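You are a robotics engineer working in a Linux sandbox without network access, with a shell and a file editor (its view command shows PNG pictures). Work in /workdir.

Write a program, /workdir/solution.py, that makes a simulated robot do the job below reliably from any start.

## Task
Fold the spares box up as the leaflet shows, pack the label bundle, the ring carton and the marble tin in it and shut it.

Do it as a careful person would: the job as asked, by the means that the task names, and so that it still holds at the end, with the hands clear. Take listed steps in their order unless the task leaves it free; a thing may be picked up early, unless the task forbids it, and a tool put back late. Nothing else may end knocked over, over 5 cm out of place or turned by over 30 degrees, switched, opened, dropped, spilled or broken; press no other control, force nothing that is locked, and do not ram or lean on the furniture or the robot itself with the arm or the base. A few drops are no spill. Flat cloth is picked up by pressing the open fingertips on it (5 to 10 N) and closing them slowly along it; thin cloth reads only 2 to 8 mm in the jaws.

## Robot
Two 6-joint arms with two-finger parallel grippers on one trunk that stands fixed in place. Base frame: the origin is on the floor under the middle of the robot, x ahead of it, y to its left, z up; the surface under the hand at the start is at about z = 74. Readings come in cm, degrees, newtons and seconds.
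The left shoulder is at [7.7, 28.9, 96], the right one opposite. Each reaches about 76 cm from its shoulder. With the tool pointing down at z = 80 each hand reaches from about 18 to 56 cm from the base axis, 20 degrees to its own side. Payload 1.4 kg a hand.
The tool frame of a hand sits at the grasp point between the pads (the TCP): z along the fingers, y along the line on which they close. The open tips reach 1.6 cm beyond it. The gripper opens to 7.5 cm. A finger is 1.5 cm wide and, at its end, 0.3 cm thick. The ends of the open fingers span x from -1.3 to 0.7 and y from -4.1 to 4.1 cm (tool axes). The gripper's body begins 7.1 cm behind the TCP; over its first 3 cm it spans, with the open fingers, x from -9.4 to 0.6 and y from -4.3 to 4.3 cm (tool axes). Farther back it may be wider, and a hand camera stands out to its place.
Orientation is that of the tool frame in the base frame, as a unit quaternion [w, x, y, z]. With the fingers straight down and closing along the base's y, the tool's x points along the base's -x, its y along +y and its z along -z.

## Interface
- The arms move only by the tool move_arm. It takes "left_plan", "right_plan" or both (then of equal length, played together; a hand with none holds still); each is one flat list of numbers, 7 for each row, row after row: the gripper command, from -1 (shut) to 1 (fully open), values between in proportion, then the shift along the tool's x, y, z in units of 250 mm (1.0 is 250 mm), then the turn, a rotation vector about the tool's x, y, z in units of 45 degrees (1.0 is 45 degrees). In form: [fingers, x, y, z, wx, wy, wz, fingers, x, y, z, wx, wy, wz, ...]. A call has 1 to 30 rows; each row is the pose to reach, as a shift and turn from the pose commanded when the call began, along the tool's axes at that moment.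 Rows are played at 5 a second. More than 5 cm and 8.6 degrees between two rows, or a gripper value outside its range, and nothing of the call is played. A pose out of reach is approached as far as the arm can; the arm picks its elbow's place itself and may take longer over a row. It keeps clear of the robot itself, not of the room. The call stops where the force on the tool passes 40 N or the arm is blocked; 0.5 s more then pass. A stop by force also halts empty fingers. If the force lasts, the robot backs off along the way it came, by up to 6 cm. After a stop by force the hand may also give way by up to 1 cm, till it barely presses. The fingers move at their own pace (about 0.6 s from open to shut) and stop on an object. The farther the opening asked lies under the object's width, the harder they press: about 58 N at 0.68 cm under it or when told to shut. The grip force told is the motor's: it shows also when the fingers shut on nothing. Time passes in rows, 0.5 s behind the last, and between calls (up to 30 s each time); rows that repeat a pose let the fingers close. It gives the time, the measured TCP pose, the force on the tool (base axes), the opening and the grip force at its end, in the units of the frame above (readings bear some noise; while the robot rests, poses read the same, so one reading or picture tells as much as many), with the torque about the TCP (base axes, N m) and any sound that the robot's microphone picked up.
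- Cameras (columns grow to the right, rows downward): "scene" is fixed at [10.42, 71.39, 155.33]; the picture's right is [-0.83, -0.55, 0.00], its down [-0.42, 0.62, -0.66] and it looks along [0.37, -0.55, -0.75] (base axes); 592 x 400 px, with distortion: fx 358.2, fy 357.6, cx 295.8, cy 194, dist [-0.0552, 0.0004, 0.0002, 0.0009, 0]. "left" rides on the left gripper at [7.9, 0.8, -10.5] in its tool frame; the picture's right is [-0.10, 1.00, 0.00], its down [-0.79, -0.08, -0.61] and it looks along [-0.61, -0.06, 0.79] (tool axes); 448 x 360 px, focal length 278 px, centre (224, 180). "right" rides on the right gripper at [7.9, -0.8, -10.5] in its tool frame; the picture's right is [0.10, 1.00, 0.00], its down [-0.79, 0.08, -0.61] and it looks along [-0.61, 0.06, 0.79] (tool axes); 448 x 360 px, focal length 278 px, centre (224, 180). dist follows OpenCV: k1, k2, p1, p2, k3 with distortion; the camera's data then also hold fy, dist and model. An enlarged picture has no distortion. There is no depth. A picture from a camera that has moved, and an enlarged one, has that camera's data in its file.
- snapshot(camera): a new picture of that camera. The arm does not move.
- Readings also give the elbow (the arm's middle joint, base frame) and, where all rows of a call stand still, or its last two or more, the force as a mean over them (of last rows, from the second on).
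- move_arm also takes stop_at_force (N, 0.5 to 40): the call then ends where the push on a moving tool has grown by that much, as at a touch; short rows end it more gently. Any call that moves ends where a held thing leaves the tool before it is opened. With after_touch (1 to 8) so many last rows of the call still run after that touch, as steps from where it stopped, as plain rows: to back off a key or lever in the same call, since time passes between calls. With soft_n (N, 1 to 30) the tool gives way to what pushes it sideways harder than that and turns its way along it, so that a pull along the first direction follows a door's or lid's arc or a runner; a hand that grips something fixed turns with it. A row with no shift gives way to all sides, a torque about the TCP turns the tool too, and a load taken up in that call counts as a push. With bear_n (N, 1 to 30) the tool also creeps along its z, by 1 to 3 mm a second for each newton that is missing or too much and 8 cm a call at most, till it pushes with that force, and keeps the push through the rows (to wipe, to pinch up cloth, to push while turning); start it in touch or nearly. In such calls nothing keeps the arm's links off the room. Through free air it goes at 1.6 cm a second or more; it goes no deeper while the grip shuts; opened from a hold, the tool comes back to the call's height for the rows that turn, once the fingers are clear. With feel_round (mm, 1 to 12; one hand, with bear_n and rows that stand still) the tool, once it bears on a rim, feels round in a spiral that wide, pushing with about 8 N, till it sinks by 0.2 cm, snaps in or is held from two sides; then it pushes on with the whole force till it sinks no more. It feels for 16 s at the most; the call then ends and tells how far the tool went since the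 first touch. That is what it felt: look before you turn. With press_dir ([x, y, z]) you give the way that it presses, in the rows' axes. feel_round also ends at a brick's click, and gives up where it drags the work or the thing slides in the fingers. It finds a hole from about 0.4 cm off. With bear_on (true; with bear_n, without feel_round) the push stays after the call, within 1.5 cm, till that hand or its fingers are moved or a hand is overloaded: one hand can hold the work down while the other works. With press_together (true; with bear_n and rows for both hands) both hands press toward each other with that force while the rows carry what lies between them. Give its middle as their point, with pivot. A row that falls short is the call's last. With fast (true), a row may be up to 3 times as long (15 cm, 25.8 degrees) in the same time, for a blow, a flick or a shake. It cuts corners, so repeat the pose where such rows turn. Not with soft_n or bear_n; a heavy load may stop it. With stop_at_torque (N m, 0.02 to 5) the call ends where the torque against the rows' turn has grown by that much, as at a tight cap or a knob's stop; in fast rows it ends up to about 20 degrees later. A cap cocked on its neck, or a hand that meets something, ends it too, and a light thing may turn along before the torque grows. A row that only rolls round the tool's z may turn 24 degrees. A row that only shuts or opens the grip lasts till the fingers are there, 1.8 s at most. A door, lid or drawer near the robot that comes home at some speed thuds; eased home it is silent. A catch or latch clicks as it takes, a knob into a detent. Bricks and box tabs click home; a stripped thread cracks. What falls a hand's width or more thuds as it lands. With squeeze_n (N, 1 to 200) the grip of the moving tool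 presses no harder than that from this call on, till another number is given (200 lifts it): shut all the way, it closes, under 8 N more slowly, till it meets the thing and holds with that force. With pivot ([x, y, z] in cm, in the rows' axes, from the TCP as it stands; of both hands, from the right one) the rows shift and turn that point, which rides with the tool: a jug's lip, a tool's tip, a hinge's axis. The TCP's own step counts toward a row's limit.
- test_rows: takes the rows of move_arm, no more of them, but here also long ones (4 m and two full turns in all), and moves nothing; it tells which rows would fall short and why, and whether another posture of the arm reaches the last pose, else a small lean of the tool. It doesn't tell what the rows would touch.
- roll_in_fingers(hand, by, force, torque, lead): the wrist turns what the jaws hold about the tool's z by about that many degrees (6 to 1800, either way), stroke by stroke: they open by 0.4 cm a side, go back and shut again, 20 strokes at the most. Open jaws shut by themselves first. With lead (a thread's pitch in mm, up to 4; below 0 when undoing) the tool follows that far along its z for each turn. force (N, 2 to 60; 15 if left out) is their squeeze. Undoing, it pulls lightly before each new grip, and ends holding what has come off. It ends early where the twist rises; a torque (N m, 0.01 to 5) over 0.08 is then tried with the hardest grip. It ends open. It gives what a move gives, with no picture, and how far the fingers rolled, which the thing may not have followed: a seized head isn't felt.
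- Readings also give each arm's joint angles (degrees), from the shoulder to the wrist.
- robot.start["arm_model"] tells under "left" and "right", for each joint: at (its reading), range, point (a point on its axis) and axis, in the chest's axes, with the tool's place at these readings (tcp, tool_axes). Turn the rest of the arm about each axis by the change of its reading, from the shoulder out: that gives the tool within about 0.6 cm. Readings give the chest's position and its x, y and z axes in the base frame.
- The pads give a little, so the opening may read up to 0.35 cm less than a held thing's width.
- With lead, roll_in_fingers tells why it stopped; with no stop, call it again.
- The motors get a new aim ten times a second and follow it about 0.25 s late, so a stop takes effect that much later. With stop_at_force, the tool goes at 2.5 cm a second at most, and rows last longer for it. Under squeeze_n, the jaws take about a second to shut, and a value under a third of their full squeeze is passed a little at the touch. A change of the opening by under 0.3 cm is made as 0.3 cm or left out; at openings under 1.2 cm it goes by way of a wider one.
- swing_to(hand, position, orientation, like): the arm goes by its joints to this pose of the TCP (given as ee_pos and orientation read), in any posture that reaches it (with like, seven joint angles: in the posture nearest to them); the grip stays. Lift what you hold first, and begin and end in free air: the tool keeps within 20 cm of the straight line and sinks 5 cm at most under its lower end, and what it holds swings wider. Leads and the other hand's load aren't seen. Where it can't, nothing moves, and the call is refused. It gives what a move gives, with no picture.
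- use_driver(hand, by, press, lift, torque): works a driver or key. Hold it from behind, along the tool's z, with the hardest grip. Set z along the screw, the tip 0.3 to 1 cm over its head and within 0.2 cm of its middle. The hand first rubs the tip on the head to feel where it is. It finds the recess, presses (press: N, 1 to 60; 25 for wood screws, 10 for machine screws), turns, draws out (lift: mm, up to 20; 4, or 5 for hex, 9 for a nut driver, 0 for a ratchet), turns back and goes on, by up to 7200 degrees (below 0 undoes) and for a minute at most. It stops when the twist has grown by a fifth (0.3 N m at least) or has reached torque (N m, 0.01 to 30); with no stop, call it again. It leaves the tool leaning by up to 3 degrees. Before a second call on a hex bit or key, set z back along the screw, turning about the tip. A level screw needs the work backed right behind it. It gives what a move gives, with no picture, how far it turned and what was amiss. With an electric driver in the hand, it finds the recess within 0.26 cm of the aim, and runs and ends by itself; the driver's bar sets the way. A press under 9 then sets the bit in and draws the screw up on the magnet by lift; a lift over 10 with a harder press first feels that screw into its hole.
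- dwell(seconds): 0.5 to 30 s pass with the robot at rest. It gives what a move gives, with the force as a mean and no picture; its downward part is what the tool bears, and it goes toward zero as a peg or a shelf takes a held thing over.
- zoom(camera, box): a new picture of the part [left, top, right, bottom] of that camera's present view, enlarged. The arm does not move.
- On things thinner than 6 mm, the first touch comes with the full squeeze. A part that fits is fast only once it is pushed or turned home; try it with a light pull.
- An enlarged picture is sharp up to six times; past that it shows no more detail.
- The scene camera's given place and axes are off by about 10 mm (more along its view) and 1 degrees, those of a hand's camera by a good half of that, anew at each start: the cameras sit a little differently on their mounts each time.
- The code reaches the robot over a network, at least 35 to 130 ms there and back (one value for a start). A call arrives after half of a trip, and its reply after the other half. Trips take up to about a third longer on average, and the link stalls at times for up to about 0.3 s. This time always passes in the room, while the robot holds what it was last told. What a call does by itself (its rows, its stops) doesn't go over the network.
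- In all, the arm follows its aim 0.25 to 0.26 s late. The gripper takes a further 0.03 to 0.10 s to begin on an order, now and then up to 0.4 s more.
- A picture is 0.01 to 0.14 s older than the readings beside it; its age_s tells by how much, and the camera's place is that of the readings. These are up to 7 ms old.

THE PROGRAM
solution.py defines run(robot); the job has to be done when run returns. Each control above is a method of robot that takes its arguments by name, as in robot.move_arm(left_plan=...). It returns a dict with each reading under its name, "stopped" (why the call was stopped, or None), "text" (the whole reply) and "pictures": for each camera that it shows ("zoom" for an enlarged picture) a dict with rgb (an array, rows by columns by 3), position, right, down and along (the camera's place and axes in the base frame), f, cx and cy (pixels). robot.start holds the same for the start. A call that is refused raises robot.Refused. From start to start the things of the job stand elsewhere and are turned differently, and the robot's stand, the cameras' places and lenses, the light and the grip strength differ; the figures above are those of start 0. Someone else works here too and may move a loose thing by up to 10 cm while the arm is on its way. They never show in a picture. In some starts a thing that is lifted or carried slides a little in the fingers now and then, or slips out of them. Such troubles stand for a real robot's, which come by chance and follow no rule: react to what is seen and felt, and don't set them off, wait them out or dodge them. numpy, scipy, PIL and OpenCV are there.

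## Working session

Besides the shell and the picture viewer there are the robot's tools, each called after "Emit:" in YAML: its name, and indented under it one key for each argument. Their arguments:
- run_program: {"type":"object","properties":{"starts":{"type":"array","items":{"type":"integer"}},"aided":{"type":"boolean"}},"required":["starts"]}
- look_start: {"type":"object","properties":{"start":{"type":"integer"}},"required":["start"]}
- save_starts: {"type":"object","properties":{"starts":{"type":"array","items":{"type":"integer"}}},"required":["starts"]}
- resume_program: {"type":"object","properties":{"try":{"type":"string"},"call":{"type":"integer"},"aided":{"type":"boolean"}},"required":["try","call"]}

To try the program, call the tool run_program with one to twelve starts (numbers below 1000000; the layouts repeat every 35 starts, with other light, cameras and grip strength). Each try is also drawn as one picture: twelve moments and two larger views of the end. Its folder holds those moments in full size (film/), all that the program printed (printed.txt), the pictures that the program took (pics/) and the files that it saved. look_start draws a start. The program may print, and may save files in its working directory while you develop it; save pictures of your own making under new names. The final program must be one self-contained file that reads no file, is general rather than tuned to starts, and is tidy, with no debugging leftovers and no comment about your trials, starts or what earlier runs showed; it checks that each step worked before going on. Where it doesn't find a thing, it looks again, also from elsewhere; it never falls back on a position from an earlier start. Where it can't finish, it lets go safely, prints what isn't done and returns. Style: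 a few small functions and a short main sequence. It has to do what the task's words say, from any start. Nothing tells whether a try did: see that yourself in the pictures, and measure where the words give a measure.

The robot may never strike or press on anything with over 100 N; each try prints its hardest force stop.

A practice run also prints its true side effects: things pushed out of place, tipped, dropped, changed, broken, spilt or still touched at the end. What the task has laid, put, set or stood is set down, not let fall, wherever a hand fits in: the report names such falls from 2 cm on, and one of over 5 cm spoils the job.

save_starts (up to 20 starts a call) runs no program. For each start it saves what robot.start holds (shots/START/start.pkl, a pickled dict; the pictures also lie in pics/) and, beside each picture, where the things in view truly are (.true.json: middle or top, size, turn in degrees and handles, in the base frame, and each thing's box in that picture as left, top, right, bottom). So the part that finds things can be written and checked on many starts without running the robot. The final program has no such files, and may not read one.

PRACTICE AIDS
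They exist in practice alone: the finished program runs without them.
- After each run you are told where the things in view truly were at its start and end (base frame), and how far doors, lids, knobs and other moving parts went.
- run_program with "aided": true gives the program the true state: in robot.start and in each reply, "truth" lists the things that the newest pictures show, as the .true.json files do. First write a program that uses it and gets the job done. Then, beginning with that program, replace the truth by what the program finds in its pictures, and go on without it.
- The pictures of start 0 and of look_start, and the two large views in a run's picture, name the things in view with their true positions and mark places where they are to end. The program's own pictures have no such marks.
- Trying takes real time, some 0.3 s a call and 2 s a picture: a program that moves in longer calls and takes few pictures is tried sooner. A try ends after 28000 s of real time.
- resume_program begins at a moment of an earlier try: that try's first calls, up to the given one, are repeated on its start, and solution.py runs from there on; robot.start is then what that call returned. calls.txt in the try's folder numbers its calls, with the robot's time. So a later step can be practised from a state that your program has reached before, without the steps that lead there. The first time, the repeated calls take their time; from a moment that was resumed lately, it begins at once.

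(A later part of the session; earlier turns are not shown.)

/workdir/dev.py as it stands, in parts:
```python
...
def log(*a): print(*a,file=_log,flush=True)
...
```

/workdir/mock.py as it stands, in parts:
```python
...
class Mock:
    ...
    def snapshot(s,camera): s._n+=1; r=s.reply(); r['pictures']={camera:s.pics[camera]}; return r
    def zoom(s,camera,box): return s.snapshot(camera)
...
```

View /workdir/runs/143_start49/film.png

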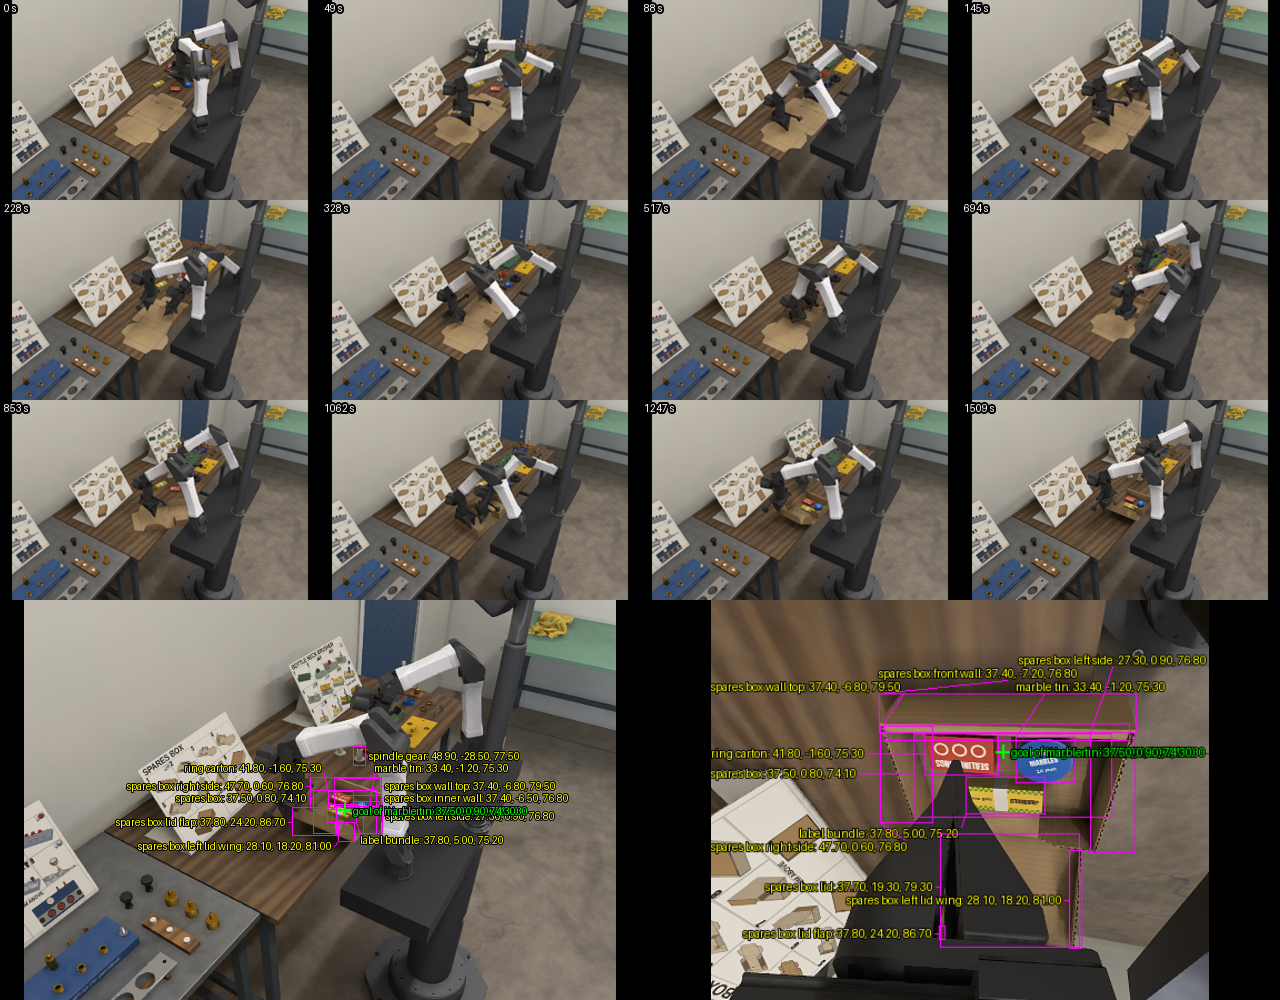

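```bash
cd /workdir; sed -n '186,208p;274,284p;351,373p' runs/143_start49/log.txt | cut -c1-200; echo; for s in 44 46; do grep -n -A6 -E "w\+=[0-9]+\(" runs/143_start$s/log.txt | head -12 | cut -c1-200; done; sed -n '333,338p' runs/143_start49/calls.txt | cut -c1-200
```

```text
322 survey m799 38.0,4.9,-1.3 w-=97(+2)
323 come_in r -2.4,-7.9,2.4 e-0.4,-0.3,-0.4 F1,1,1 w4.0 
324 come_in l 10.4,22.0,-0.2 e-0.6,-0.0,-0.5 F1,-1,19 w0.0 
325 grip r -2.1,-7.4,2.6 e-0.1,0.2,-0.2 F1,-0,0 w0.9 
326 loosen_wi r 0.4,-7.3,6.6 e0.5,0.3,-0.4 F4,4,-1 w0.9 [39.5,5.2 -1 T21] rlw=21 ld=1 bw=-2
327 let_go l 4.9,22.3,12.0 e-0.5,0.2,0.0 F4,-1,1 w0.0 [39.4,5.2 -1 T21] rlw=18
328 loosen_wi r -2.2,-7.7,2.6 e-0.2,-0.2,-0.2 F3,2,-0 w0.9 [38.0,4.7 -2] wt=91 rlw=17 ld=-0
329 release r -2.1,-7.7,2.6 e0.1,-0.0,-0.0 F2,2,-2 w3.4 [38.1,4.7 -2] wt=90
330 let_go r -1.9,-17.2,9.6 e-0.0,0.0,-0.1 F1,2,-1 w3.4 bw=0
333 survey m763 38.0,4.5,-1.3 w+=17(+6)
334 fold_lid_ l 10.9,21.2,13.0 e-0.3,0.2,-0.2 F-6,0,-0 w3.0 
335 come_in r -0.6,17.4,-0.1 e-0.6,-0.6,-0.4 F-6,-3,21 w0.0 [38.2,5.0 -2] 
STUCK stopped in row 10 (right hand): the force on the tool passed its limit at 86 N (the readings are from after the stop); the commanded pose is now the measured one []
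337 lift_clea l 11.2,21.1,12.9 e0.3,0.0,0.9 F-0,1,-1 w7.5 [24.7,8.8 -53 T1] lf=1
338 lift_clea r -0.4,17.8,10.9 e-0.3,-0.1,-1.1 F-0,0,-2 w0.0 [24.6,8.8 -53] 
341 let_go l 5.3,21.0,12.7 e0.0,-0.0,-0.2 F5,-0,0 w7.5 r 0.5,-16.6,11.9 e-0.1,-0.0,-0.1 F2,2,0 w0.0 
NOTE broken off
344 survey m622 25.4,8.7,-50.3 ERR 0.6,0.8,3.1 w+=17(+5)
345 slide l -0.4,23.7,0.6 e-0.4,-0.3,0.6 F-1,-1,9 w0.0 r -0.0,-0.6,-0.5 e-0.0,-0.6,-0.5 F-0,-0,10 w0.0 [24.6,8.8 -54 T7] ld=-6
346 slide l -7.6,20.1,0.1 e-1.0,-0.3,-0.5 F3,4,2 w0.0 r 10.6,4.9,-0.2 e-2.0,-1.0,0.2 F-10,-8,11 w0.0 [27.2,7.2 -46] llw=92 rbe=11 ld=-0
347 slide l -7.7,20.1,8.1 e-0.1,0.0,0.0 F-0,1,-0 w0.0 r 10.2,4.9,7.7 e-0.4,0.0,-0.1 F-0,-0,-1 w0.0 [27.4,7.0 -46] rbe=40
348 let_go l -1.7,24.6,9.3 e-0.3,0.1,-0.1 F-0,-0,-3 w0.0 r -1.8,-17.2,9.3 e-0.1,-0.3,-0.1 F3,1,-0 w0.0 
351 survey m765 27.5,7.2,-45.0 e++=41(+49)
430 survey m627 37.1,3.6,-3.3 w-=92(+14) e++=41(+49) flap=53(-2)
431 raise_lid l -0.2,33.7,6.8 e-0.2,0.1,-0.4 F-4,-2,1 w3.2 
432 come_in r 2.2,-1.7,-0.1 e-0.8,-0.7,-0.4 F-1,-2,22 w0.0 
433 raise_lid l -0.3,29.3,1.8 e-0.3,-0.1,-0.1 F-0,0,1 w3.2 
434 grip l 0.0,29.4,1.7 e0.0,0.0,-0.2 F-1,1,1 w0.2 lf=51
435 raise_lid l 0.1,27.6,8.8 e0.1,0.1,-0.3 F2,0,1 w0.2 [37.3,4.3 -4] lf=43 ld=27 bw=1
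436 raise_lid l -0.0,29.1,14.0 e-0.0,-0.0,-0.1 F1,-0,-1 w3.5 bw=-0
438 raise_lid l -0.2,7.7,15.2 e-0.2,-0.5,0.8 F-1,1,2 w0.0 lf=73 ld=99 bw=4
440 raise_lid l -0.2,33.0,17.1 e-0.2,-0.0,0.1 F2,1,1 w0.0 lf=55 bw=-0
441 let_go r 3.3,-16.3,9.4 e0.0,-0.2,-0.2 F3,1,-1 w0.0 ld=36 rlw=80
444 survey m650 37.6,4.4,-3.3 back=-0(+27) lid=36(-36) w-=92(+11) e++=41(+49) w+=80(+13)
CK pack_things 514
515 come_in r 9.8,-3.6,4.6 e-0.7,-0.4,-0.8 F-0,-2,13 w0.0 
517 shut_lid l -0.1,5.8,15.2 e-0.1,-0.8,0.9 F-4,0,0 w0.0 lf=74 ld=99 lbe=103
518 shut_lid l -0.2,1.5,11.0 e-0.2,-0.0,-0.4 F0,1,2 w0.0 lbe=92 ld=48
519 shut_lid r 9.8,-13.7,12.3 e-0.0,-0.2,-0.3 F5,1,-1 w0.0 
520 shut_lid l -0.4,1.5,8.4 e-0.4,0.2,-0.7 F-0,1,2 w0.0 
521 shut_lid r -0.8,-6.6,9.8 e-0.8,-0.6,-0.8 F2,3,-0 w5.0 
522 shut_lid l -0.1,8.2,4.0 e-0.1,-0.1,-0.2 F-0,-0,2 w0.0 ld=45
523 shut_lid l -0.2,8.1,4.1 e-0.2,-0.3,-0.1 F-0,-0,-1 w0.0 r -0.6,-5.1,9.3 e-0.6,0.4,-0.7 F3,3,-0 w5.0 
524 shut_lid l -0.1,7.9,4.3 e-0.1,-0.5,0.1 F-1,0,-1 w0.0 r -0.8,-3.8,9.2 e-0.8,1.2,-0.5 F2,3,-0 w5.0 
525 shut_lid l -0.3,7.5,4.4 e-0.3,-0.9,0.2 F2,-0,-1 w0.0 r -0.9,-3.1,8.9 e-0.9,1.6,-0.3 F2,3,-1 w4.7 
526 shut_lid l -0.6,7.1,4.5 e-0.6,-1.3,0.3 F1,0,0 w0.0 r -0.9,-2.1,8.8 e-0.9,2.2,0.2 F2,2,-0 w4.4 
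527 shut_lid l -0.6,7.0,4.5 e-0.6,-1.3,0.3 F-1,-0,-1 w0.0 r -1.0,-2.3,8.0 e-1.0,2.1,0.3 F2,2,-0 w4.4 
528 shut_lid l -0.3,7.1,4.6 e-0.3,-1.3,0.4 F0,-0,-0 w0.0 r -0.8,-3.0,7.3 e-0.8,1.6,0.4 F0,1,2 w4.4 
529 shut_lid l -0.4,7.7,4.4 e-0.4,-0.7,0.2 F1,-0,-1 w0.0 r -0.5,-7.3,7.1 e-0.5,-0.5,-0.8 F-2,-3,1 w5.4 [37.4,3.2 -3] 
530 shut_lid l -0.4,7.7,4.3 e-0.4,-0.6,0.1 F0,0,-1 w0.0 r -1.2,-8.3,5.2 e-1.2,-1.2,-1.6 F0,1,2 w5.4 
531 shut_lid l -0.1,7.7,4.5 e-0.1,-0.6,0.3 F0,-0,-2 w0.0 r -1.7,-8.8,3.7 e-1.7,-1.7,-2.1 F-0,0,1 w5.4 
532 shut_lid l -0.1,7.7,4.4 e-0.1,-0.6,0.2 F2,0,-1 w0.0 r -1.5,-8.6,3.8 e-1.5,-1.5,-1.3 F-2,-1,-1 w5.4 
533 shut_lid l -0.4,7.7,4.3 e-0.4,-0.6,0.1 F2,-0,-1 w0.0 r -1.6,-8.7,3.6 e-1.6,-1.6,-1.3 F-0,1,2 w5.4 
534 shut_lid l -0.1,10.3,4.3 e-0.1,-0.1,0.1 F-2,-1,-1 w0.0 r -1.5,-8.5,3.7 e-1.5,-1.4,-1.2 F-2,0,-0 w5.4 
535 shut_lid r -0.0,-7.0,6.8 e-0.0,-0.0,-0.3 F1,-0,-2 w5.4 
536 let_go l -0.2,13.0,13.8 e0.0,0.0,-0.2 F4,1,-1 w0.0 r 0.6,-17.1,13.9 e0.1,-0.1,-0.1 F3,2,1 w5.4 lf=53
539 survey m522 37.4,3.0,-3.3 back=-0(+20) lid=45(-24) w-=93(+2) e++=41(+49) flap=53(+36) w+=80(+15)

198:392 survey m718 38.4,4.3,-1.3 w+=18(+2)
199-393 slide l -0.5,24.0,0.0 e-0.5,-0.0,0.0 F-2,1,7 w0.0 r -0.6,-0.3,0.0 e-0.6,-0.3,0.0 F0,-1,8 w0.0 
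200-394 slide l -2.7,22.0,0.1 e-0.5,-0.2,0.1 F5,4,7 w0.0 r -2.0,-2.3,0.1 e-0.6,-0.5,0.1 F4,5,8 w0.0 [36.7,3.0 -1] 
201-395 slide l -2.8,22.1,8.2 e-0.1,0.2,0.0 F-0,0,-1 w0.0 r -1.7,-2.2,8.0 e0.3,0.1,-0.1 F0,1,-1 w0.0 
202-396 let_go l -1.3,23.6,9.3 e-0.2,0.1,-0.1 F0,0,-2 w0.0 r -0.7,-17.2,9.2 e-0.0,-0.2,-0.2 F4,2,-1 w0.0 
203-399 survey m771 36.7,2.8,-2.0
204-400 fold_lid_ l 11.0,21.1,13.1 e-0.2,0.1,-0.1 F-5,0,-2 w3.0 
--
216:415 survey m657 36.7,3.0,-2.0 w+=100(-0)
217-416 fold_lid_ l -3.2,29.4,13.1 e-0.2,-0.0,-0.1 F-2,-1,-0 w3.0 
218-418 come_in r -3.8,19.3,0.0 e-0.8,-0.2,-0.2 F-2,-9,22 w0.0 [37.0,4.0 -2] 
219-419 come_in l -3.7,28.8,3.8 e-0.7,-0.1,-0.0 F0,0,2 w5.0 
191:317 survey m762 38.0,4.1,0.0 w+=17(+4)
192-318 fold_lid_ l 11.0,21.1,12.9 e-0.2,0.1,-0.3 F-5,1,-1 w3.0 
193-319 come_in r -0.5,17.4,0.1 e-0.5,-0.6,-0.2 F-6,-4,21 w0.0 [38.2,4.5 0] 
194-320 come_in l 11.0,21.0,2.1 e-0.4,-0.0,-0.4 F0,-1,1 w7.5 
195-321 fold l 8.4,20.9,3.5 e-0.0,-0.1,-0.2 F4,0,-2 w3.0 rlw=90
196-322 fold l 6.3,21.0,3.0 e-0.6,0.0,-0.5 F0,-0,1 w3.0 rlw=128
197-323 fold l 5.6,21.0,2.3 e-0.1,0.0,-0.3 F-2,1,3 w2.7 rlw=149
--
203:332 survey m726 38.0,4.6,0.0 w+=98(-1)
204-333 fold_lid_ l -3.3,29.6,13.0 e-0.3,0.1,-0.2 F-4,-1,-1 w3.0 
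205-335 come_in r -3.9,19.2,-0.1 e-0.9,-0.3,-0.3 F-1,-7,20 w0.0 [38.2,4.9 0] 
206-336 come_in l -3.5,29.0,3.6 e-0.5,0.1,-0.2 F-0,0,1 w5.0 
333 777.6 s snapshot
334 786.9 s move_arm
335 793.2 s move_arm
336 795.6 s move_arm
337 797.2 s move_arm
338 799.7 s move_arm
```

```bash
cd /workdir; cat parts/1_geo.py; for s in 44 46; do grep -E "survey|CK|NOTE|STUCK|SOUND|plan|Error|Stuck" runs/143_start$s/log.txt | cut -c1-150; done
```

```text
"""Fold the spares box as its leaflet shows, pack the three things in it and shut it.

Lengths are in cm, angles in degrees, forces in N. The box frame has its origin under the middle
of the box's floor, x across the box and y toward the lid.
"""
from collections import namedtuple
from contextlib import suppress
from functools import partial, reduce
from itertools import combinations, islice, product

import cv2
import numpy as np
from scipy.optimize import least_squares
from scipy.spatial.transform import Rotation

TABLE = 74.0
UP = np.array([0.0, 0.0, 1.0])


class Stuck(Exception):
    """A step of the job could not be done."""


# ---------------------------------------------------------------- frames

def turn(vector):
    """The rotation matrix of a rotation vector."""
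    return Rotation.from_rotvec(np.radians(vector)).as_matrix()


def turned(matrix):
    """The rotation vector of a rotation matrix."""
    return np.degrees(Rotation.from_matrix(matrix).as_rotvec())


def heading(angle):
    return np.array([np.cos(np.radians(angle)), np.sin(np.radians(angle)), 0.0])


def bearing(vector):
    return np.degrees(np.arctan2(vector[1], vector[0]))


def wrap(angle):
    return (angle + 180) % 360 - 180


class Frame:
    """A rigid motion; call it to map points."""

    def __init__(self, R=np.eye(3), t=(0, 0, 0)):
        self.R, self.t = np.asarray(R, float), np.asarray(t, float)

    def __call__(self, *point):
        return np.asarray(point[0] if len(point) == 1 else point, float) @ self.R.T + self.t

    def __matmul__(self, other):
        return Frame(self.R @ other.R, self(other.t))

    @property
    def inv(self):
        return Frame(self.R.T, -self.R.T @ self.t)

    @property
    def yaw(self):
        return bearing(self.R[:, 0])

    def toward(self, other, share):
        return Frame(self.R @ turn(share * turned(self.R.T @ other.R)), self.t + share * (other.t - self.t))


def on_table(x, y, yaw):
    return Frame(turn(yaw * UP), (x, y, TABLE))


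def pointing(roll, lean=0.0, toward=0.0):
    """Fingers down with the tool's x along the bearing roll, their tips then swung toward a bearing."""
    return turn(lean * heading(toward - 90)) @ turn(roll * UP) @ np.diag([1.0, -1.0, -1.0])


# ---------------------------------------------------------------- the arms' geometry

SHOULDER = {"left": np.array([6.0, 30.0, 96.0]), "right": np.array([6.0, -30.0, 96.0])}
UPPER_ARM, FOREARM, WRIST, CRANK = 26.4, 25.22, 7.39, 13.76
HAND = np.array([4.43, 0.0, 16.63])
LOWEST = np.array([-140, -88, 22, -88, -88, -118])
HIGHEST = np.array([140, 118, 175, 88, 88, 118])
HAND_CORNERS = np.array([(x, s * y, z) for s in (-1, 1) for x, y, z in (
    (0.6, 4, 1.6), (0.6, 6.2, -4), (-9.2, 6.2, -4), (-9.2, 6.2, -7), (0.6, 6.2, -7), (9.5, 2, -10.5), (9.9, 1.8, -12.9))])
CHEST = (16.6, 88)


def joints_for(side, tool):
    """The joint angles that give a tool frame; a place out of reach gives a straight arm."""
    wrist = tool(-HAND) - SHOULDER[side]
    swing = bearing(wrist)
    out, along = heading(swing), tool.R[:, 2]
    pitch = np.arctan2(along @ out, along[2]) % (2 * np.pi)
    r, z = wrist @ out - 2.0 - WRIST * np.sin(pitch), wrist[2] - WRIST * np.cos(pitch)
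    elbow = np.arccos(np.clip((r * r + z * z - UPPER_ARM ** 2 - FOREARM ** 2) / (2 * UPPER_ARM * FOREARM), -1, 1))
    lift = np.arctan2(r, z) - np.arctan2(FOREARM * np.sin(elbow), UPPER_ARM + FOREARM * np.cos(elbow))
    normal = out * np.cos(pitch) - UP * np.sin(pitch)
    roll = np.arctan2(np.cross(normal, tool.R[:, 0]) @ along, normal @ tool.R[:, 0])
    tilt = np.arcsin(np.clip(along @ heading(swing + 90), -1, 1))
    return np.degrees([0, lift, elbow, pitch - lift - elbow, tilt, roll]) + [swing, 0, CRANK, -CRANK, 0, 0]


def chain(side, joints):
    """The tool frame at these joint angles, each joint's axis and a point on it."""
    out, across = heading(joints[0]), heading(joints[0] + 90)
    pitch, (tilt, roll) = sum(joints[1:4]), np.radians(joints[4:])

    def way(angle):
        return out * np.sin(np.radians(angle)) + UP * np.cos(np.radians(angle))

    links = [SHOULDER[side], 2.0 * out, UPPER_ARM * way(joints[1]), FOREARM * way(joints[1] + joints[2] - CRANK),
             WRIST * way(pitch), np.zeros(3)]
    points, normal = np.cumsum(links, axis=0), way(pitch + 90)
    z = way(pitch) * np.cos(tilt) + across * np.sin(tilt)
    x = normal * np.cos(roll) + np.cross(z, normal) * np.sin(roll)
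    R = np.column_stack([x, np.cross(z, x), z])
    return Frame(R, points[-1] + R @ HAND), np.array([UP, across, across, across, -normal, z]), points


def leeway(side, tool):
    """How far the joints stay from their limits at this tool frame."""
    joints = joints_for(side, tool)
    return min(np.min(joints - LOWEST), np.min(HIGHEST - joints))


def clear_of_chest(tool):
    """The tool frame, moved forward as far as the robot needs to keep the hand off its chest."""
    corners = tool(HAND_CORNERS)
    return Frame(t=(np.max(CHEST[0] - corners[corners[:, 2] < CHEST[1], 0], initial=0), 0, 0)) @ tool


  plan ['label'] ring  41.1,-16.2->38.1,-16.2 marbl 53.2,-15.9->47.2,-15.9 label 61.5,-11.4->57.0,-12.9
  plan ['label'] marbl 51.8,-15.8->47.3,-15.8 label 61.4,-11.3->56.9,-14.3
  plan ['label'] label 61.4,-11.3->56.9,-12.8
  plan ['label'] label 57.8,-12.4->57.8,-15.4
  plan ['label'] label 58.6,-15.6->57.1,-12.6
  plan ['label'] label 57.1,-12.5->57.1,-15.5
199 survey m918 37.6,15.1,-0.3
CK set_up 199
219 survey m786 38.7,16.4,-7.0 s-=83(+3)
226 survey m777 37.6,14.1,1.0
247 survey m683 38.3,14.7,3.0 s+=82(+2)
CK fold_sides 247
258 survey m826 38.3,14.7,3.0 e-+=90(+0)
269 survey m844 38.1,14.7,3.0 e++=94(-2)
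279 survey m797 38.3,14.7,3.0 e--=80(+2)
289 survey m733 38.3,14.7,3.0 e+-=86(-0)
CK fold_ears 289
309 survey m888 38.1,14.5,3.0 front=22(-1) top=54(+4)
332 survey m579 38.4,14.5,3.0 front=90(-2) top=78(+2) inner=101(-4)
SOUND heard: click, click
340 survey m712 38.4,14.5,3.0 front=90(-0) top=90(-3) inner=89(+3)
348 survey m668 38.4,14.5,3.0
CK fold_front 348
355 survey m744 37.8,4.5,0.0
381 survey m649 37.8,4.5,-1.3 w-=97(+4)
392 survey m718 38.4,4.3,-1.3 w+=18(+2)
399 survey m771 36.7,2.8,-2.0
415 survey m657 36.7,3.0,-2.0 w+=100(-0)
437 survey m573 37.0,3.9,-2.0 flap=53(-2)
451 survey m528 37.2,4.7,-2.0 ERR 0.3,0.9,0.3 back=32(+2) lid=0(-0)
CK fold_lid 451
  plan ['label'] label 57.8,-16.4->56.3,-13.4
480 survey m533 37.0,3.8,-2.0
500 survey m473 37.0,3.8,-2.0
521 survey m529 37.2,3.8,-2.0
541 survey m594 37.4,3.8,-2.0
CK pack_things 543
568 survey m388 37.6,3.2,0.0 back=88(-3) lid=95(-2) w-=97(-2) w+=99(-4) flap=85(+1)
CK shut_box 568
  plan ['marbl'] marbl 46.5,-2.7->54.0,-5.7
100 survey m1075 37.7,16.0,2.1
CK set_up 100
120 survey m711 39.0,17.3,-4.5 s-=84(+1)
127 survey m892 37.6,14.6,1.0
150 survey m831 37.8,14.8,1.0 s+=83(+1)
CK fold_sides 150
161 survey m827 37.8,14.8,1.0 e-+=91(+0)
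172 survey m905 37.6,14.8,1.0 e++=92(-7)
182 survey m1049 38.3,14.9,3.0 e--=82(+1)
192 survey m967 38.1,14.9,3.0 e+-=87(-2)
CK fold_ears 192
212 survey m1194 37.9,14.8,1.0 front=30(-2) top=46(+2)
STUCK stopped in row 6 (right hand): the held thing left the tool; the commanded pose is now the measured one []
NOTE broken off
230 survey m1025 37.9,14.9,1.0 front=51(-2) inner=0(-1) top=53(+4)
253 survey m782 37.7,14.9,1.0 e--=90(-9) front=90(-2) inner=102(-4) top=77(+1)
SOUND heard: click, click
261 survey m831 37.9,14.8,1.0 front=90(+0) inner=89(+5) top=90(-6)
269 survey m848 38.1,14.9,1.0
CK fold_front 269
276 survey m825 37.5,4.5,0.0
290 survey m810 38.0,4.5,0.0 w-=16(+2)
306 survey m774 38.0,4.5,0.0 w-=97(+2)
317 survey m762 38.0,4.1,0.0 w+=17(+4)
332 survey m726 38.0,4.6,0.0 w+=98(-1)
365 survey m702 38.3,5.0,0.0 flap=60(+2)
379 survey m624 38.4,5.5,0.0 back=31(+2) lid=0(-0)
CK fold_lid 379
400 survey m599 38.4,5.0,0.0
421 survey m635 38.6,5.0,0.0
443 survey m561 38.6,4.6,0.0 flap=60(+12)
CK pack_things 445
470 survey m351 38.8,3.8,0.0 back=88(-4) w-=96(-1) lid=95(-1) w+=98(-3) flap=85(+1)
CK shut_box 470
```

```bash
cd /workdir; ls runs/143_start49 runs/143_start49/film | head -60; sed -n '330,340p' runs/143_start49/calls.txt; cat runs/143_start49/printed.txt | head; grep -l "force on the tool passed" runs/1[23]*/log.txt runs/1[234]*/printed.txt 2>/dev/null | head -30
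```

```text
runs/143_start49:
calls.txt
ck_fold_ears.pkl
ck_fold_front.pkl
ck_fold_lid.pkl
ck_fold_sides.pkl
ck_pack_things.pkl
ck_set_up.pkl
film
film.png
log.txt
pics
pics.pkl
printed.txt
room_038.npy
solution.py

runs/143_start49/film:
00_0s.png
01_49s.png
02_88s.png
03_145s.png
04_228s.png
05_328s.png
06_517s.png
07_694s.png
08_853s.png
09_1062s.png
10_1247s.png
11_1509s.png
330 773.9 s move_arm
331 777.5 s move_arm
332 777.6 s snapshot
333 777.6 s snapshot
334 786.9 s move_arm
335 793.2 s move_arm
336 795.6 s move_arm
337 797.2 s move_arm
338 799.7 s move_arm
339 800.5 s swing_to
340 801.3 s swing_to
A step was broken off: stopped in row 10 (right hand): the force on the tool passed its limit at 86 N (the readings are from after the stop); the commanded pose is now the measured one
A step was broken off: couldn't slide the box into place
A step was broken off: the arms would meet
runs/123_start17/log.txt
runs/126_start3/log.txt
runs/128_start17/log.txt
runs/128_start18/log.txt
runs/128_start9/log.txt
runs/139_start33/log.txt
runs/123_start17/printed.txt
runs/126_start3/printed.txt
runs/128_start17/printed.txt
runs/128_start18/printed.txt
runs/128_start9/printed.txt
runs/130_start23/printed.txt
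runs/136_start33/printed.txt
runs/139_start33/printed.txt
runs/141_start42/printed.txt
runs/141_start46/printed.txt
runs/143_start49/printed.txt
```

```bash
cd /workdir; for r in 123_start17 126_start3 128_start17 128_start18 128_start9 139_start33; do echo == $r; grep -B2 -A1 "force on the tool passed" runs/$r/log.txt | cut -c1-150; done; for r in 130_start23 136_start33 141_start42 141_start46; do echo == $r; grep "force on" runs/$r/printed.txt | cut -c1-130; done
cat > solution.py <<'E'
import sys; sys.path.insert(0,'/workdir')
from dev import *
@guard
def run(robot):
    log(robot.start['text'][:1500])
    for c in ('right','left'):
        r=robot.snapshot(camera=c)
    r=robot.zoom(camera='scene',box=[200,150,400,285])
    for t in r.get('truth',[]): log(t['name'],t.get('centre'),t.get('yaw'),t.get('tilt'),t.get('now'))
E
```

```text
== 123_start17
253 roll r -2.1,-7.1,2.5 e-0.1,0.3,0.8 F-2,-2,6 w2.2 iw=113 wt=41 ls=86 rs=86
254 seat_tabs r -2.2,-6.6,0.1 e-0.2,0.2,-0.1 F-2,-5,5 w3.0 iw=109 wt=46
STUCK stopped in row 2 (left hand): the force on the tool passed its limit at 40 N (the readings are from after the stop); the commanded pose is now t
256 release r -1.9,-7.0,0.5 e0.3,0.3,0.2 F-1,-1,-1 w4.9 [38.5,14.4 2] fw=82 iw=87 wt=37 ls=87 rs=87
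== 126_start3
275 seat_tabs r -2.2,-7.8,0.3 e-0.2,-0.2,-0.3 F-3,-8,0 w0.9 iw=108 wt=72 lfe=90
276 seat_tabs r -2.1,-7.8,0.4 e-0.1,-0.2,-0.2 F-3,-7,-3 w0.9 
STUCK stopped in row 2 (left hand): the force on the tool passed its limit at 40 N (the readings are from after the stop); the commanded pose is now t
278 release r -1.8,-7.8,0.7 e0.2,-0.1,0.3 F3,4,-2 w7.5 [37.6,15.0 -1] iw=103 wt=76
== 128_start17
389 look_clos r -12.0,-35.9,10.3 e-0.7,-0.2,-0.2 F2,0,1 w7.5 
  find ring  27.0,-28.7,62.6 true 27.7,-28.0,75.0,-120.0,0.0
STUCK stopped in row 9 (right hand): the force on the tool passed its limit at 40 N (the readings are from after the stop); the commanded pose is now 
392 lift_clea r -11.1,-33.3,12.1 e-0.0,-0.0,0.1 F-0,-1,-1 w7.5 
--
405 look_clos r -11.6,-35.8,10.6 e-0.3,-0.2,0.1 F2,-1,1 w7.5 
  find ring  27.0,-28.8,61.4 true 27.7,-28.0,75.0,-120.0,0.0
STUCK stopped in row 9 (right hand): the force on the tool passed its limit at 40 N (the readings are from after the stop); the commanded pose is now 
408 lift_clea l -8.6,34.6,16.9 e-0.2,0.1,-0.1 F0,0,-0 w7.5 
--
421 look_clos r -11.7,-36.0,10.5 e-0.5,-0.3,-0.0 F3,-1,0 w7.5 
  find ring  27.1,-28.7,62.3 true 27.7,-28.0,75.0,-120.0,0.0
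STUCK stopped in row 9 (right hand): the force on the tool passed its limit at 40 N (the readings are from after the stop); the commanded pose is now 
424 lift_clea l -8.7,34.7,16.7 e-0.3,0.0,-0.2 F0,0,1 w7.5 
== 128_start18
468 look_clos r -5.4,-22.8,10.5 e-0.4,-0.2,0.0 F3,1,-1 w7.5 
  find marbl 32.1,-16.0,-0.0 true 31.9,-15.0,75.0,-10.0,0.0
STUCK stopped in row 8 (right hand): the force on the tool passed its limit at 40 N (the readings are from after the stop); the commanded pose is now 
471 lift_clea r -5.8,-20.4,12.0 e0.1,0.1,0.0 F0,-0,-2 w7.5 
== 128_start9
478 survey m735 37.3,3.3,-4.3 w+=17(+3)
479 fold_lid_ l 11.1,19.9,12.9 e-0.1,0.2,-0.3 F-6,1,-1 w3.0 
STUCK stopped in row 26 (right hand): the force on the tool passed its limit at 95 N (the readings are from after the stop); the commanded pose is now
481 release l 10.9,19.9,12.7 e-0.0,0.1,-0.2 F-5,-1,-2 w7.5 [20.9,9.0 -79 T3] llw=85 ld=-1 bw=-2 rbe=90
== 139_start33
237 pry l 10.8,3.0,3.1 e0.7,0.0,-0.6 F14,-1,-2 w7.5 [39.6,14.9 2 T5] 
238 withdraw l 12.7,2.9,2.2 e-0.5,-0.1,0.0 F-5,1,0 w7.5 [39.7,14.9 2] rs=0
STUCK stopped in row 14 (right hand): the force on the tool passed its limit at 40 N (the readings are from after the stop); the commanded pose is now
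240 release l 11.2,2.7,3.4 e0.3,-0.1,0.1 F3,-0,0 w7.5 [39.8,14.9 2] rfe=1
--
278 pry l 10.9,3.1,3.0 e0.7,0.1,-0.8 F14,0,-1 w7.5 [39.8,15.1 3 T5] 
279 withdraw l 12.9,2.9,2.1 e-0.3,-0.1,0.1 F-5,2,2 w7.5 [39.8,15.1 3] rs=0 ls=82
STUCK stopped in row 14 (right hand): the force on the tool passed its limit at 40 N (the readings are from after the stop); the commanded pose is now
281 release l 11.2,2.6,3.6 e0.3,-0.1,-0.0 F3,-0,0 w7.5 rfe=0
== 130_start23
A step was broken off: stopped in row 4 (right hand): the force on the tool passed its limit at 46 N (the readings are from after 
== 136_start33
Stopped: stopped in row 6 (right hand): the force on the tool passed its limit at 40 N (the readings are from after the stop); the
== 141_start42
A step was broken off: stopped in row 4 (right hand): the force on the tool passed its limit at 40 N (the readings are from after 
== 141_start46
A step was broken off: stopped in row 3 (right hand): the force on the tool passed its limit at 50 N (the readings are from after 
```

Emit:
resume_program:
  try: "143_start49"
  call: 336
  aided: true

```text
start 49: the program ran to its end; ended at 796 s after 3 calls; force stops 1, the hardest at 86 N; side effects: sp box lid is still touched; picture: runs/144_start49/film.png
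truly, at the start (base frame, cm): spares box middle [43.5, 12.6, 74.1], turned -3.0 degrees; label bundle middle [59.5, -14.6, 74.9], turned 75.0 degrees; spares box inside top [43.5, 12.8, 74.3], turned -3.0 degrees; ring carton middle [45.4, -14.7, 75.0], turned 28.0 degrees; marble tin middle [40.1, -25.0, 75.0], turned -162.0 degrees; spares box inner wall middle [42.5, -3.9, 74.1], turned to -0.0 degrees (shut 90.0, open 0.0); spares box left front ear middle [30.1, 2.8, 74.1], turned to -0.0 degrees (shut 90.0, open 0.0); spares box wall top middle [42.7, -0.9, 74.1], turned to -0.0 degrees (shut 90.0, open 0.0); spares box front wall middle [42.9, 2.0, 74.1], turned to -0.0 degrees (shut 90.0, open 0.0); spares box left side middle [30.7, 13.3, 74.1], turned to 0.0 degrees (shut 90.0, open 0.0); spindle gear middle [48.9, -28.5, 77.5], turned -90.0 degrees; big gear middle [39.4, -36.5, 77.0], turned -90.0 degrees; spares box left back ear middle [31.3, 23.8, 74.1], turned to 0.0 degrees (shut 90.0, open 0.0); spares box right front ear middle [55.6, 1.4, 74.1], turned to -0.0 degrees (shut 90.0, open 0.0); spindle gear middle [57.4, -28.5, 77.5], turned -90.0 degrees; spares box back wall middle [44.1, 23.2, 74.1], turned to -0.0 degrees (shut 90.0, open 0.0)
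truly, at the end (base frame, cm): spares box middle [24.7, 8.8, 74.1], turned -53.0 degrees; spares box inside top [24.8, 8.9, 74.3], turned -53.0 degrees; marble tin middle [40.1, -25.0, 75.0], turned -162.0 degrees; spares box lid middle [41.2, 21.2, 74.2], turned to 0.2 degrees (shut 90.0, open 0.0); spares box left lid wing middle [35.8, 29.0, 76.2], turned to 96.4 degrees (shut 90.0, open 0.0); spares box lid flap middle [48.9, 26.9, 74.2], turned to 1.0 degrees (shut 90.0, open 0.0); spares box back wall middle [33.1, 15.2, 74.2], turned to -0.8 degrees (shut 90.0, open 0.0); spares box left back ear middle [26.3, 19.1, 76.9], turned to 91.4 degrees (shut 90.0, open 0.0); spares box right lid wing middle [48.4, 12.0, 74.8], turned to 16.8 degrees (shut 90.0, open 0.0); spares box right back ear middle [35.0, 7.5, 76.9], turned to 90.0 degrees (shut 90.0, open 0.0); spares box left side middle [18.5, 17.0, 76.7], turned to 89.3 degrees (shut 90.0, open 0.0); spares box right side middle [30.7, 0.7, 76.8], turned to 89.2 degrees (shut 90.0, open 0.0); spares box inner wall middle [18.8, 4.5, 76.7], turned to 89.6 degrees (shut 90.0, open 0.0); spares box wall top middle [18.5, 4.3, 79.3], turned to 89.6 degrees (shut 90.0, open 0.0); spares box front wall middle [18.3, 4.1, 76.7], turned to 89.5 degrees (shut 90.0, open 0.0); leaflet middle [77.8, 25.8, 87.3], turned -86.0 degrees
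truly, parts that move: spares box inner wall turns from 90 (shut) to 0 (open) degrees: -0 at the start, -1.7 to 109.9 on the way, 89.6 at the end; spares box left front ear turns from 90 (shut) to 0 (open) degrees: -0 at the start, -22.9 to 148.3 on the way, 89.6 at the end; spares box wall top turns from 90 (shut) to 0 (open) degrees: -0 at the start, -0.1 to 102.9 on the way, 89.6 at the end; spares box front wall turns from 90 (shut) to 0 (open) degrees: -0 at the start, -0.1 to 91.2 on the way, 89.5 at the end; spares box left side turns from 90 (shut) to 0 (open) degrees: 0 at the start, -4.4 to 144.6 on the way, 89.3 at the end; spares box left back ear turns from 90 (shut) to 0 (open) degrees: 0 at the start, -22.8 to 166.1 on the way, 91.4 at the end; spares box right front ear turns from 90 (shut) to 0 (open) degrees: -0 at the start, -27.8 to 156.3 on the way, 89.6 at the end; spares box back wall turns from 90 (shut) to 0 (open) degrees: -0 at the start, -2.1 to 0.1 on the way, -0.8 at the end
```

```bash
cd /workdir; cp core.py solution.py; cat runs/144_start49/log.txt | head -20 | cut -c1-400; ls runs/144_start49/pics runs/144_start49/film; sed -n '/^479 /,/^483 /p' runs/128_start9/log.txt | cut -c1-200; grep -n '"wing", 1): ((' runs/128_start9/*.py tmp/core_*.py | head
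```

```text
t: 795.6
left_ee_pos: [49.29, 25.08, 81.98]
left_orientation: [-0.052, -0.675, 0.733, 0.063]
left_force: [-1.7, 0.2, -2.1]
left_moment: [0.0, -0.02, -0.01]
left_gripper_width: 7.5
left_grasp_force: 0.1
left_joint angles: [1.1, 53.0, 0.0, 64.9, 71.4, 91.1, 86.5]
left_elbow: [29.09, 29.6, 111.9]
right_ee_pos: [37.7, 22.45, 77.11]
right_orientation: [-0.327, 0.794, -0.512, -0.03]
right_force: [1.5, 2.1, -0.3]
right_moment: [0.02, -0.07, 0.0]
right_gripper_width: 0.0
right_grasp_force: 0.0
right_joint angles: [62.0, 62.6, 0.0, 65.7, 13.3, 89.7, -52.2]
right_elbow: [17.89, -7.49, 108.1]
left joints allow a turn about the tool's z of: [210.0, -30.0]
chest position: [-0.0, -0.0, 96.0]
chest axes: [[1.0, 0.0, 0.0], [0.0, 1.0, 0.0], [0.0, 0.0, 1.0]]
runs/144_start49/film:
00_0s.png
01_36s.png
02_61s.png
03_102s.png
04_130s.png
05_181s.png
06_228s.png
07_328s.png
08_413s.png
09_589s.png
10_694s.png
11_796s.png

runs/144_start49/pics:
389_right.json
389_right.png
390_left.json
390_left.png
391_zoom.json
391_zoom.png
479 fold_lid_ l 11.1,19.9,12.9 e-0.1,0.2,-0.3 F-6,1,-1 w3.0 
STUCK stopped in row 26 (right hand): the force on the tool passed its limit at 95 N (the readings are from after the stop); the commanded pose is now the measured one []
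481 release l 10.9,19.9,12.7 e-0.0,0.1,-0.2 F-5,-1,-2 w7.5 [20.9,9.0 -79 T3] llw=85 ld=-1 bw=-2 rbe=90
482 lift_clea l 10.9,20.0,12.6 e0.0,0.1,-0.1 F-5,-0,-0 w7.5 
STUCK the arms would meet ['oached as far as the arm can: row 9 (row 9: the arm would meet the other arm; short by 0.7 cm and 0.0 degrees)']
model gap (np.float64(0.3084633072071936), 'fore', 'wrist') l 50.7,23.0,87.6 j-4.8,54.9,48.0,85.8,4.0,-89.1 r 36.2,20.5,88.7 j60.2,52.2,54.9,39.7,7.2,-47.4
SOUND heard: thud
484 lift_clea l 10.5,24.2,12.0 e-0.2,0.2,-0.6 F5,0,1 w7.5 [26.6,41.7 -2 T51] 
485 lift_clea r -3.0,12.0,14.7 e0.1,0.7,2.7 F3,4,0 w0.0 [22.7,41.0 -10] 
488 let_go l 4.6,23.9,11.8 e-0.0,0.2,-0.2 F5,-0,-1 w7.5 r -0.8,-16.7,14.3 e-0.1,-0.2,-0.2 F1,2,0 w0.0 
NOTE broken off
492 let_go l -0.3,32.8,16.9 e-0.2,-0.0,-0.0 F3,0,1 w0.0 r 0.2,-16.9,16.9 e0.0,-0.1,-0.0 F2,2,0 w0.0 
NOTE broken off
496 let_go l 0.1,33.1,17.2 e0.4,0.2,0.3 F1,-0,0 w0.0 r 0.1,-17.0,16.7 e-0.1,-0.2,-0.2 F3,2,1 w0.0 
NOTE broken off
run:5 steps:156 fold_lid:1648 crease:1577 achieve:1564 Stuck('the box was lost from sight')
tmp/core_141.py:1293:        ("wing", 1): (((0, 18), 295, 16, 0, 36, 62, (3, 1)), (1.3, 2.1, 0.8), -21, 90, 4.5, 9),
tmp/core_142.py:1301:        ("wing", 1): (((0, 18), 295, 16, 0, 36, 62, (3, 1)), (1.3, 2.1, 0.8), -21, 90, 4.5, 9),
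```

```bash
cd /workdir; python3 mont.py 3 400 runs/144_start49/pics/389_right.png runs/144_start49/pics/390_left.png runs/144_start49/pics/391_zoom.png; sed -n 1,75p parts/2_vis.py; cat cards.py | head -50
```

```text
# ---------------------------------------------------------------- the box's shape

CARD = 0.27
Panel = namedtuple("Panel", "parent hinge axis corners")


def both(corners):
    """Complete the corners of a panel that is symmetric about the box's middle line."""
    return corners + [(-x, y) for x, y in reversed(corners)]


def box_panels():
    """The blank's panels in flat box coordinates, each after its parent; -1 is the near side."""
    panels = {
        "floor": Panel(None, (0, 0), (1, 0), both([(10.15, -7.9), (10.15, 7.9)])),
        "front": Panel("floor", (0, -7.9), (-1, 0), both([(10.2, -13.23), (10.2, -7.9)])),
        "top": Panel("front", (0, -13.23), (-1, 0), both([(9.95, -13.92), (9.95, -13.23)])),
        "inner": Panel("top", (0, -13.92), (-1, 0), both(
            [(3.9, -19.1), (4.1, -19.4), (7.1, -19.4), (7.3, -19.1), (9.7, -19.1), (9.93, -13.92)])),
        "back": Panel("floor", (0, 7.9), (1, 0), both([(10.1, 7.9), (10.1, 13.19)])),
        "lid": Panel("back", (0, 13.19), (1, 0), both([(9.7, 13.19), (9.7, 27.92)])),
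        "flap": Panel("lid", (0, 27.92), (1, 0), both([(9.3, 27.92), (8.3, 32.35)])),
    }
    ear = [(10.4, 7.57), (15.3, 7.57), (15.3, 11.5), (14.3, 13.45), (10.4, 13.45)]
    wing = [(9.7, 13.7), (11.3, 14.6), (12.8, 16.3), (14.15, 18.6), (14.15, 25.4), (9.7, 27.2)]
    for s in (-1, 1):
        side = [(10.15, -7.57), (15.45, -7.57), (15.45, 7.57), (10.15, 7.57)]
        panels["side", s] = Panel("floor", (s * 10.15, 0), (0, -s), [(s * x, y) for x, y in side][::s])
        panels["wing", s] = Panel("lid", (s * 9.7, 0), (0, -s), [(s * x, y) for x, y in wing][::s])
        for e in (-1, 1):
            panels["ear", s, e] = Panel(("side", s), (0, e * 7.57), (e, 0), [(s * x, e * y) for x, y in ear][::s * e])
    return panels


PANELS = box_panels()


def folded(angles):
    """For each panel, the frame that takes its flat coordinates to where these hinge angles put it."""
    frames = {None: Frame()}
    turns = turn([angles.get(name, 0) * np.array([*panel.axis, 0.0]) for name, panel in PANELS.items()])
    for (name, panel), R in zip(PANELS.items(), turns):
        pivot = np.array([*panel.hinge, CARD / 2])
        frames[name] = frames[panel.parent] @ Frame(R, pivot - R @ pivot)
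    return np.array([frames[name].R for name in PANELS]), np.array([frames[name].t for name in PANELS])


def bounds(corners):
    """The eight lines (outward normal, offset) that bound a panel, taken as convex."""
    hull = cv2.convexHull(np.float32(corners))[:, 0]
    sides = np.roll(hull, -1, axis=0) - hull
    outward = np.c_[sides[:, 1], -sides[:, 0]] / np.linalg.norm(sides, axis=1)[:, None]
    return np.resize(np.c_[outward, (hull * outward).sum(1)], (8, 3)).T


BOUNDS = np.array([bounds(panel.corners) for panel in PANELS.values()])


def within(points, margin=0.0):
    """For each panel, which flat points lie in it when it is grown by a margin."""
    return (points[..., :2] @ BOUNDS[:, :2] - BOUNDS[:, 2:]).max(-1) < margin


def panel_edges(step=0.5):
    """Points along the slots, cut edges and creases: their panel, the panel beyond (-1 for none), flat place and outward normal."""
    found = [(0, s * x, -7.2, CARD, 0, 1, 0) for s in (-1, 1) for x in np.arange(4.1, 7.4, step)]
    for number, panel in enumerate(PANELS.values()):
        corners = np.array(panel.corners)
        for a, b in zip(corners, np.roll(corners, -1, axis=0)):
            length = np.linalg.norm(b - a)
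            count, normal = round(length / step), np.array([b[1] - a[1], a[0] - b[0]]) / length
            found += [(number, *(a + (b - a) * (k + 0.5) / count), CARD / 2, *normal, 0) for k in range(count if length > 0.5 else 0)]
    owners, points, normals = np.array(found)[:, 0].astype(int), np.array(found)[:, 1:4], np.array(found)[:, 4:]
    beyond = within(points + 0.05 * normals) & (np.arange(len(PANELS))[:, None] != owners)
    beyond = np.where(beyond.any(0), beyond.argmax(0), -1)
"""gap of the commanded hands to the card, row by row"""
from gaps import *
def cloud(angles,skip=('floor',)):
    fr=folded(angles); P=[];N=[]
    for i,(n,p) in enumerate(PANELS.items()):
        if n in skip: continue
        c=np.array(p.corners); g=np.stack(np.meshgrid(np.arange(c[:,0].min(),c[:,0].max()+.01,.3),np.arange(c[:,1].min(),c[:,1].max()+.01,.3),CARD/2),-1).reshape(-1,3)
        g=g[within(g,.01)[i]]; g=g@fr[0][i].T+fr[1][i]; g=g[g[:,2]>0.8]; P.append(g); N+=[n]*len(g)
    return cKDTree(np.vstack(P)),N
TRAY={('side',-1):90,('side',1):90,('ear',-1,-1):90,('ear',1,-1):90,('ear',-1,1):90,('ear',1,1):90,'front':90,'top':88,'inner':92}
def rows_of(f,box,angles):
    out=[]; _plan=Arm.plan; on=[0]
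    def plan(a,rows):
        if on[0]:
            fr=sys._getframe(1)
            while fr.f_code.co_name in ('move','work','move_both','<dictcomp>','mb'): fr=fr.f_back
            out.append((fr.f_code.co_name,a.side,rows))
        return _plan(a,rows)
    Arm.plan=plan
    def g(b): on[0]=1; f(b)
    trace(g,box,angles,99,False); Arm.plan=_plan
    return out
def card_gaps(f,box,angles,side,arm=False):
    tree,N=cloud(angles); B=on_table(*box).inv; res=[]
    for name,s,rows in rows_of(f,box,angles):
        if s!=side: continue
        L=[]
        for T,w in rows:
            best=(99,)
            for k,v in (coll.parts(s,T.t,T.R,w) if arm else {k:T(v) for k,v in coll.hand(w).items()}).items():
                d,i=tree.query(B(v)); j=d.argmin()
                if d[j]<best[0]: best=(d[j],k,N[i[j]],B(T(0,0,TIP)))
            L.append(best)
        res.append((name,L))
    return res
```

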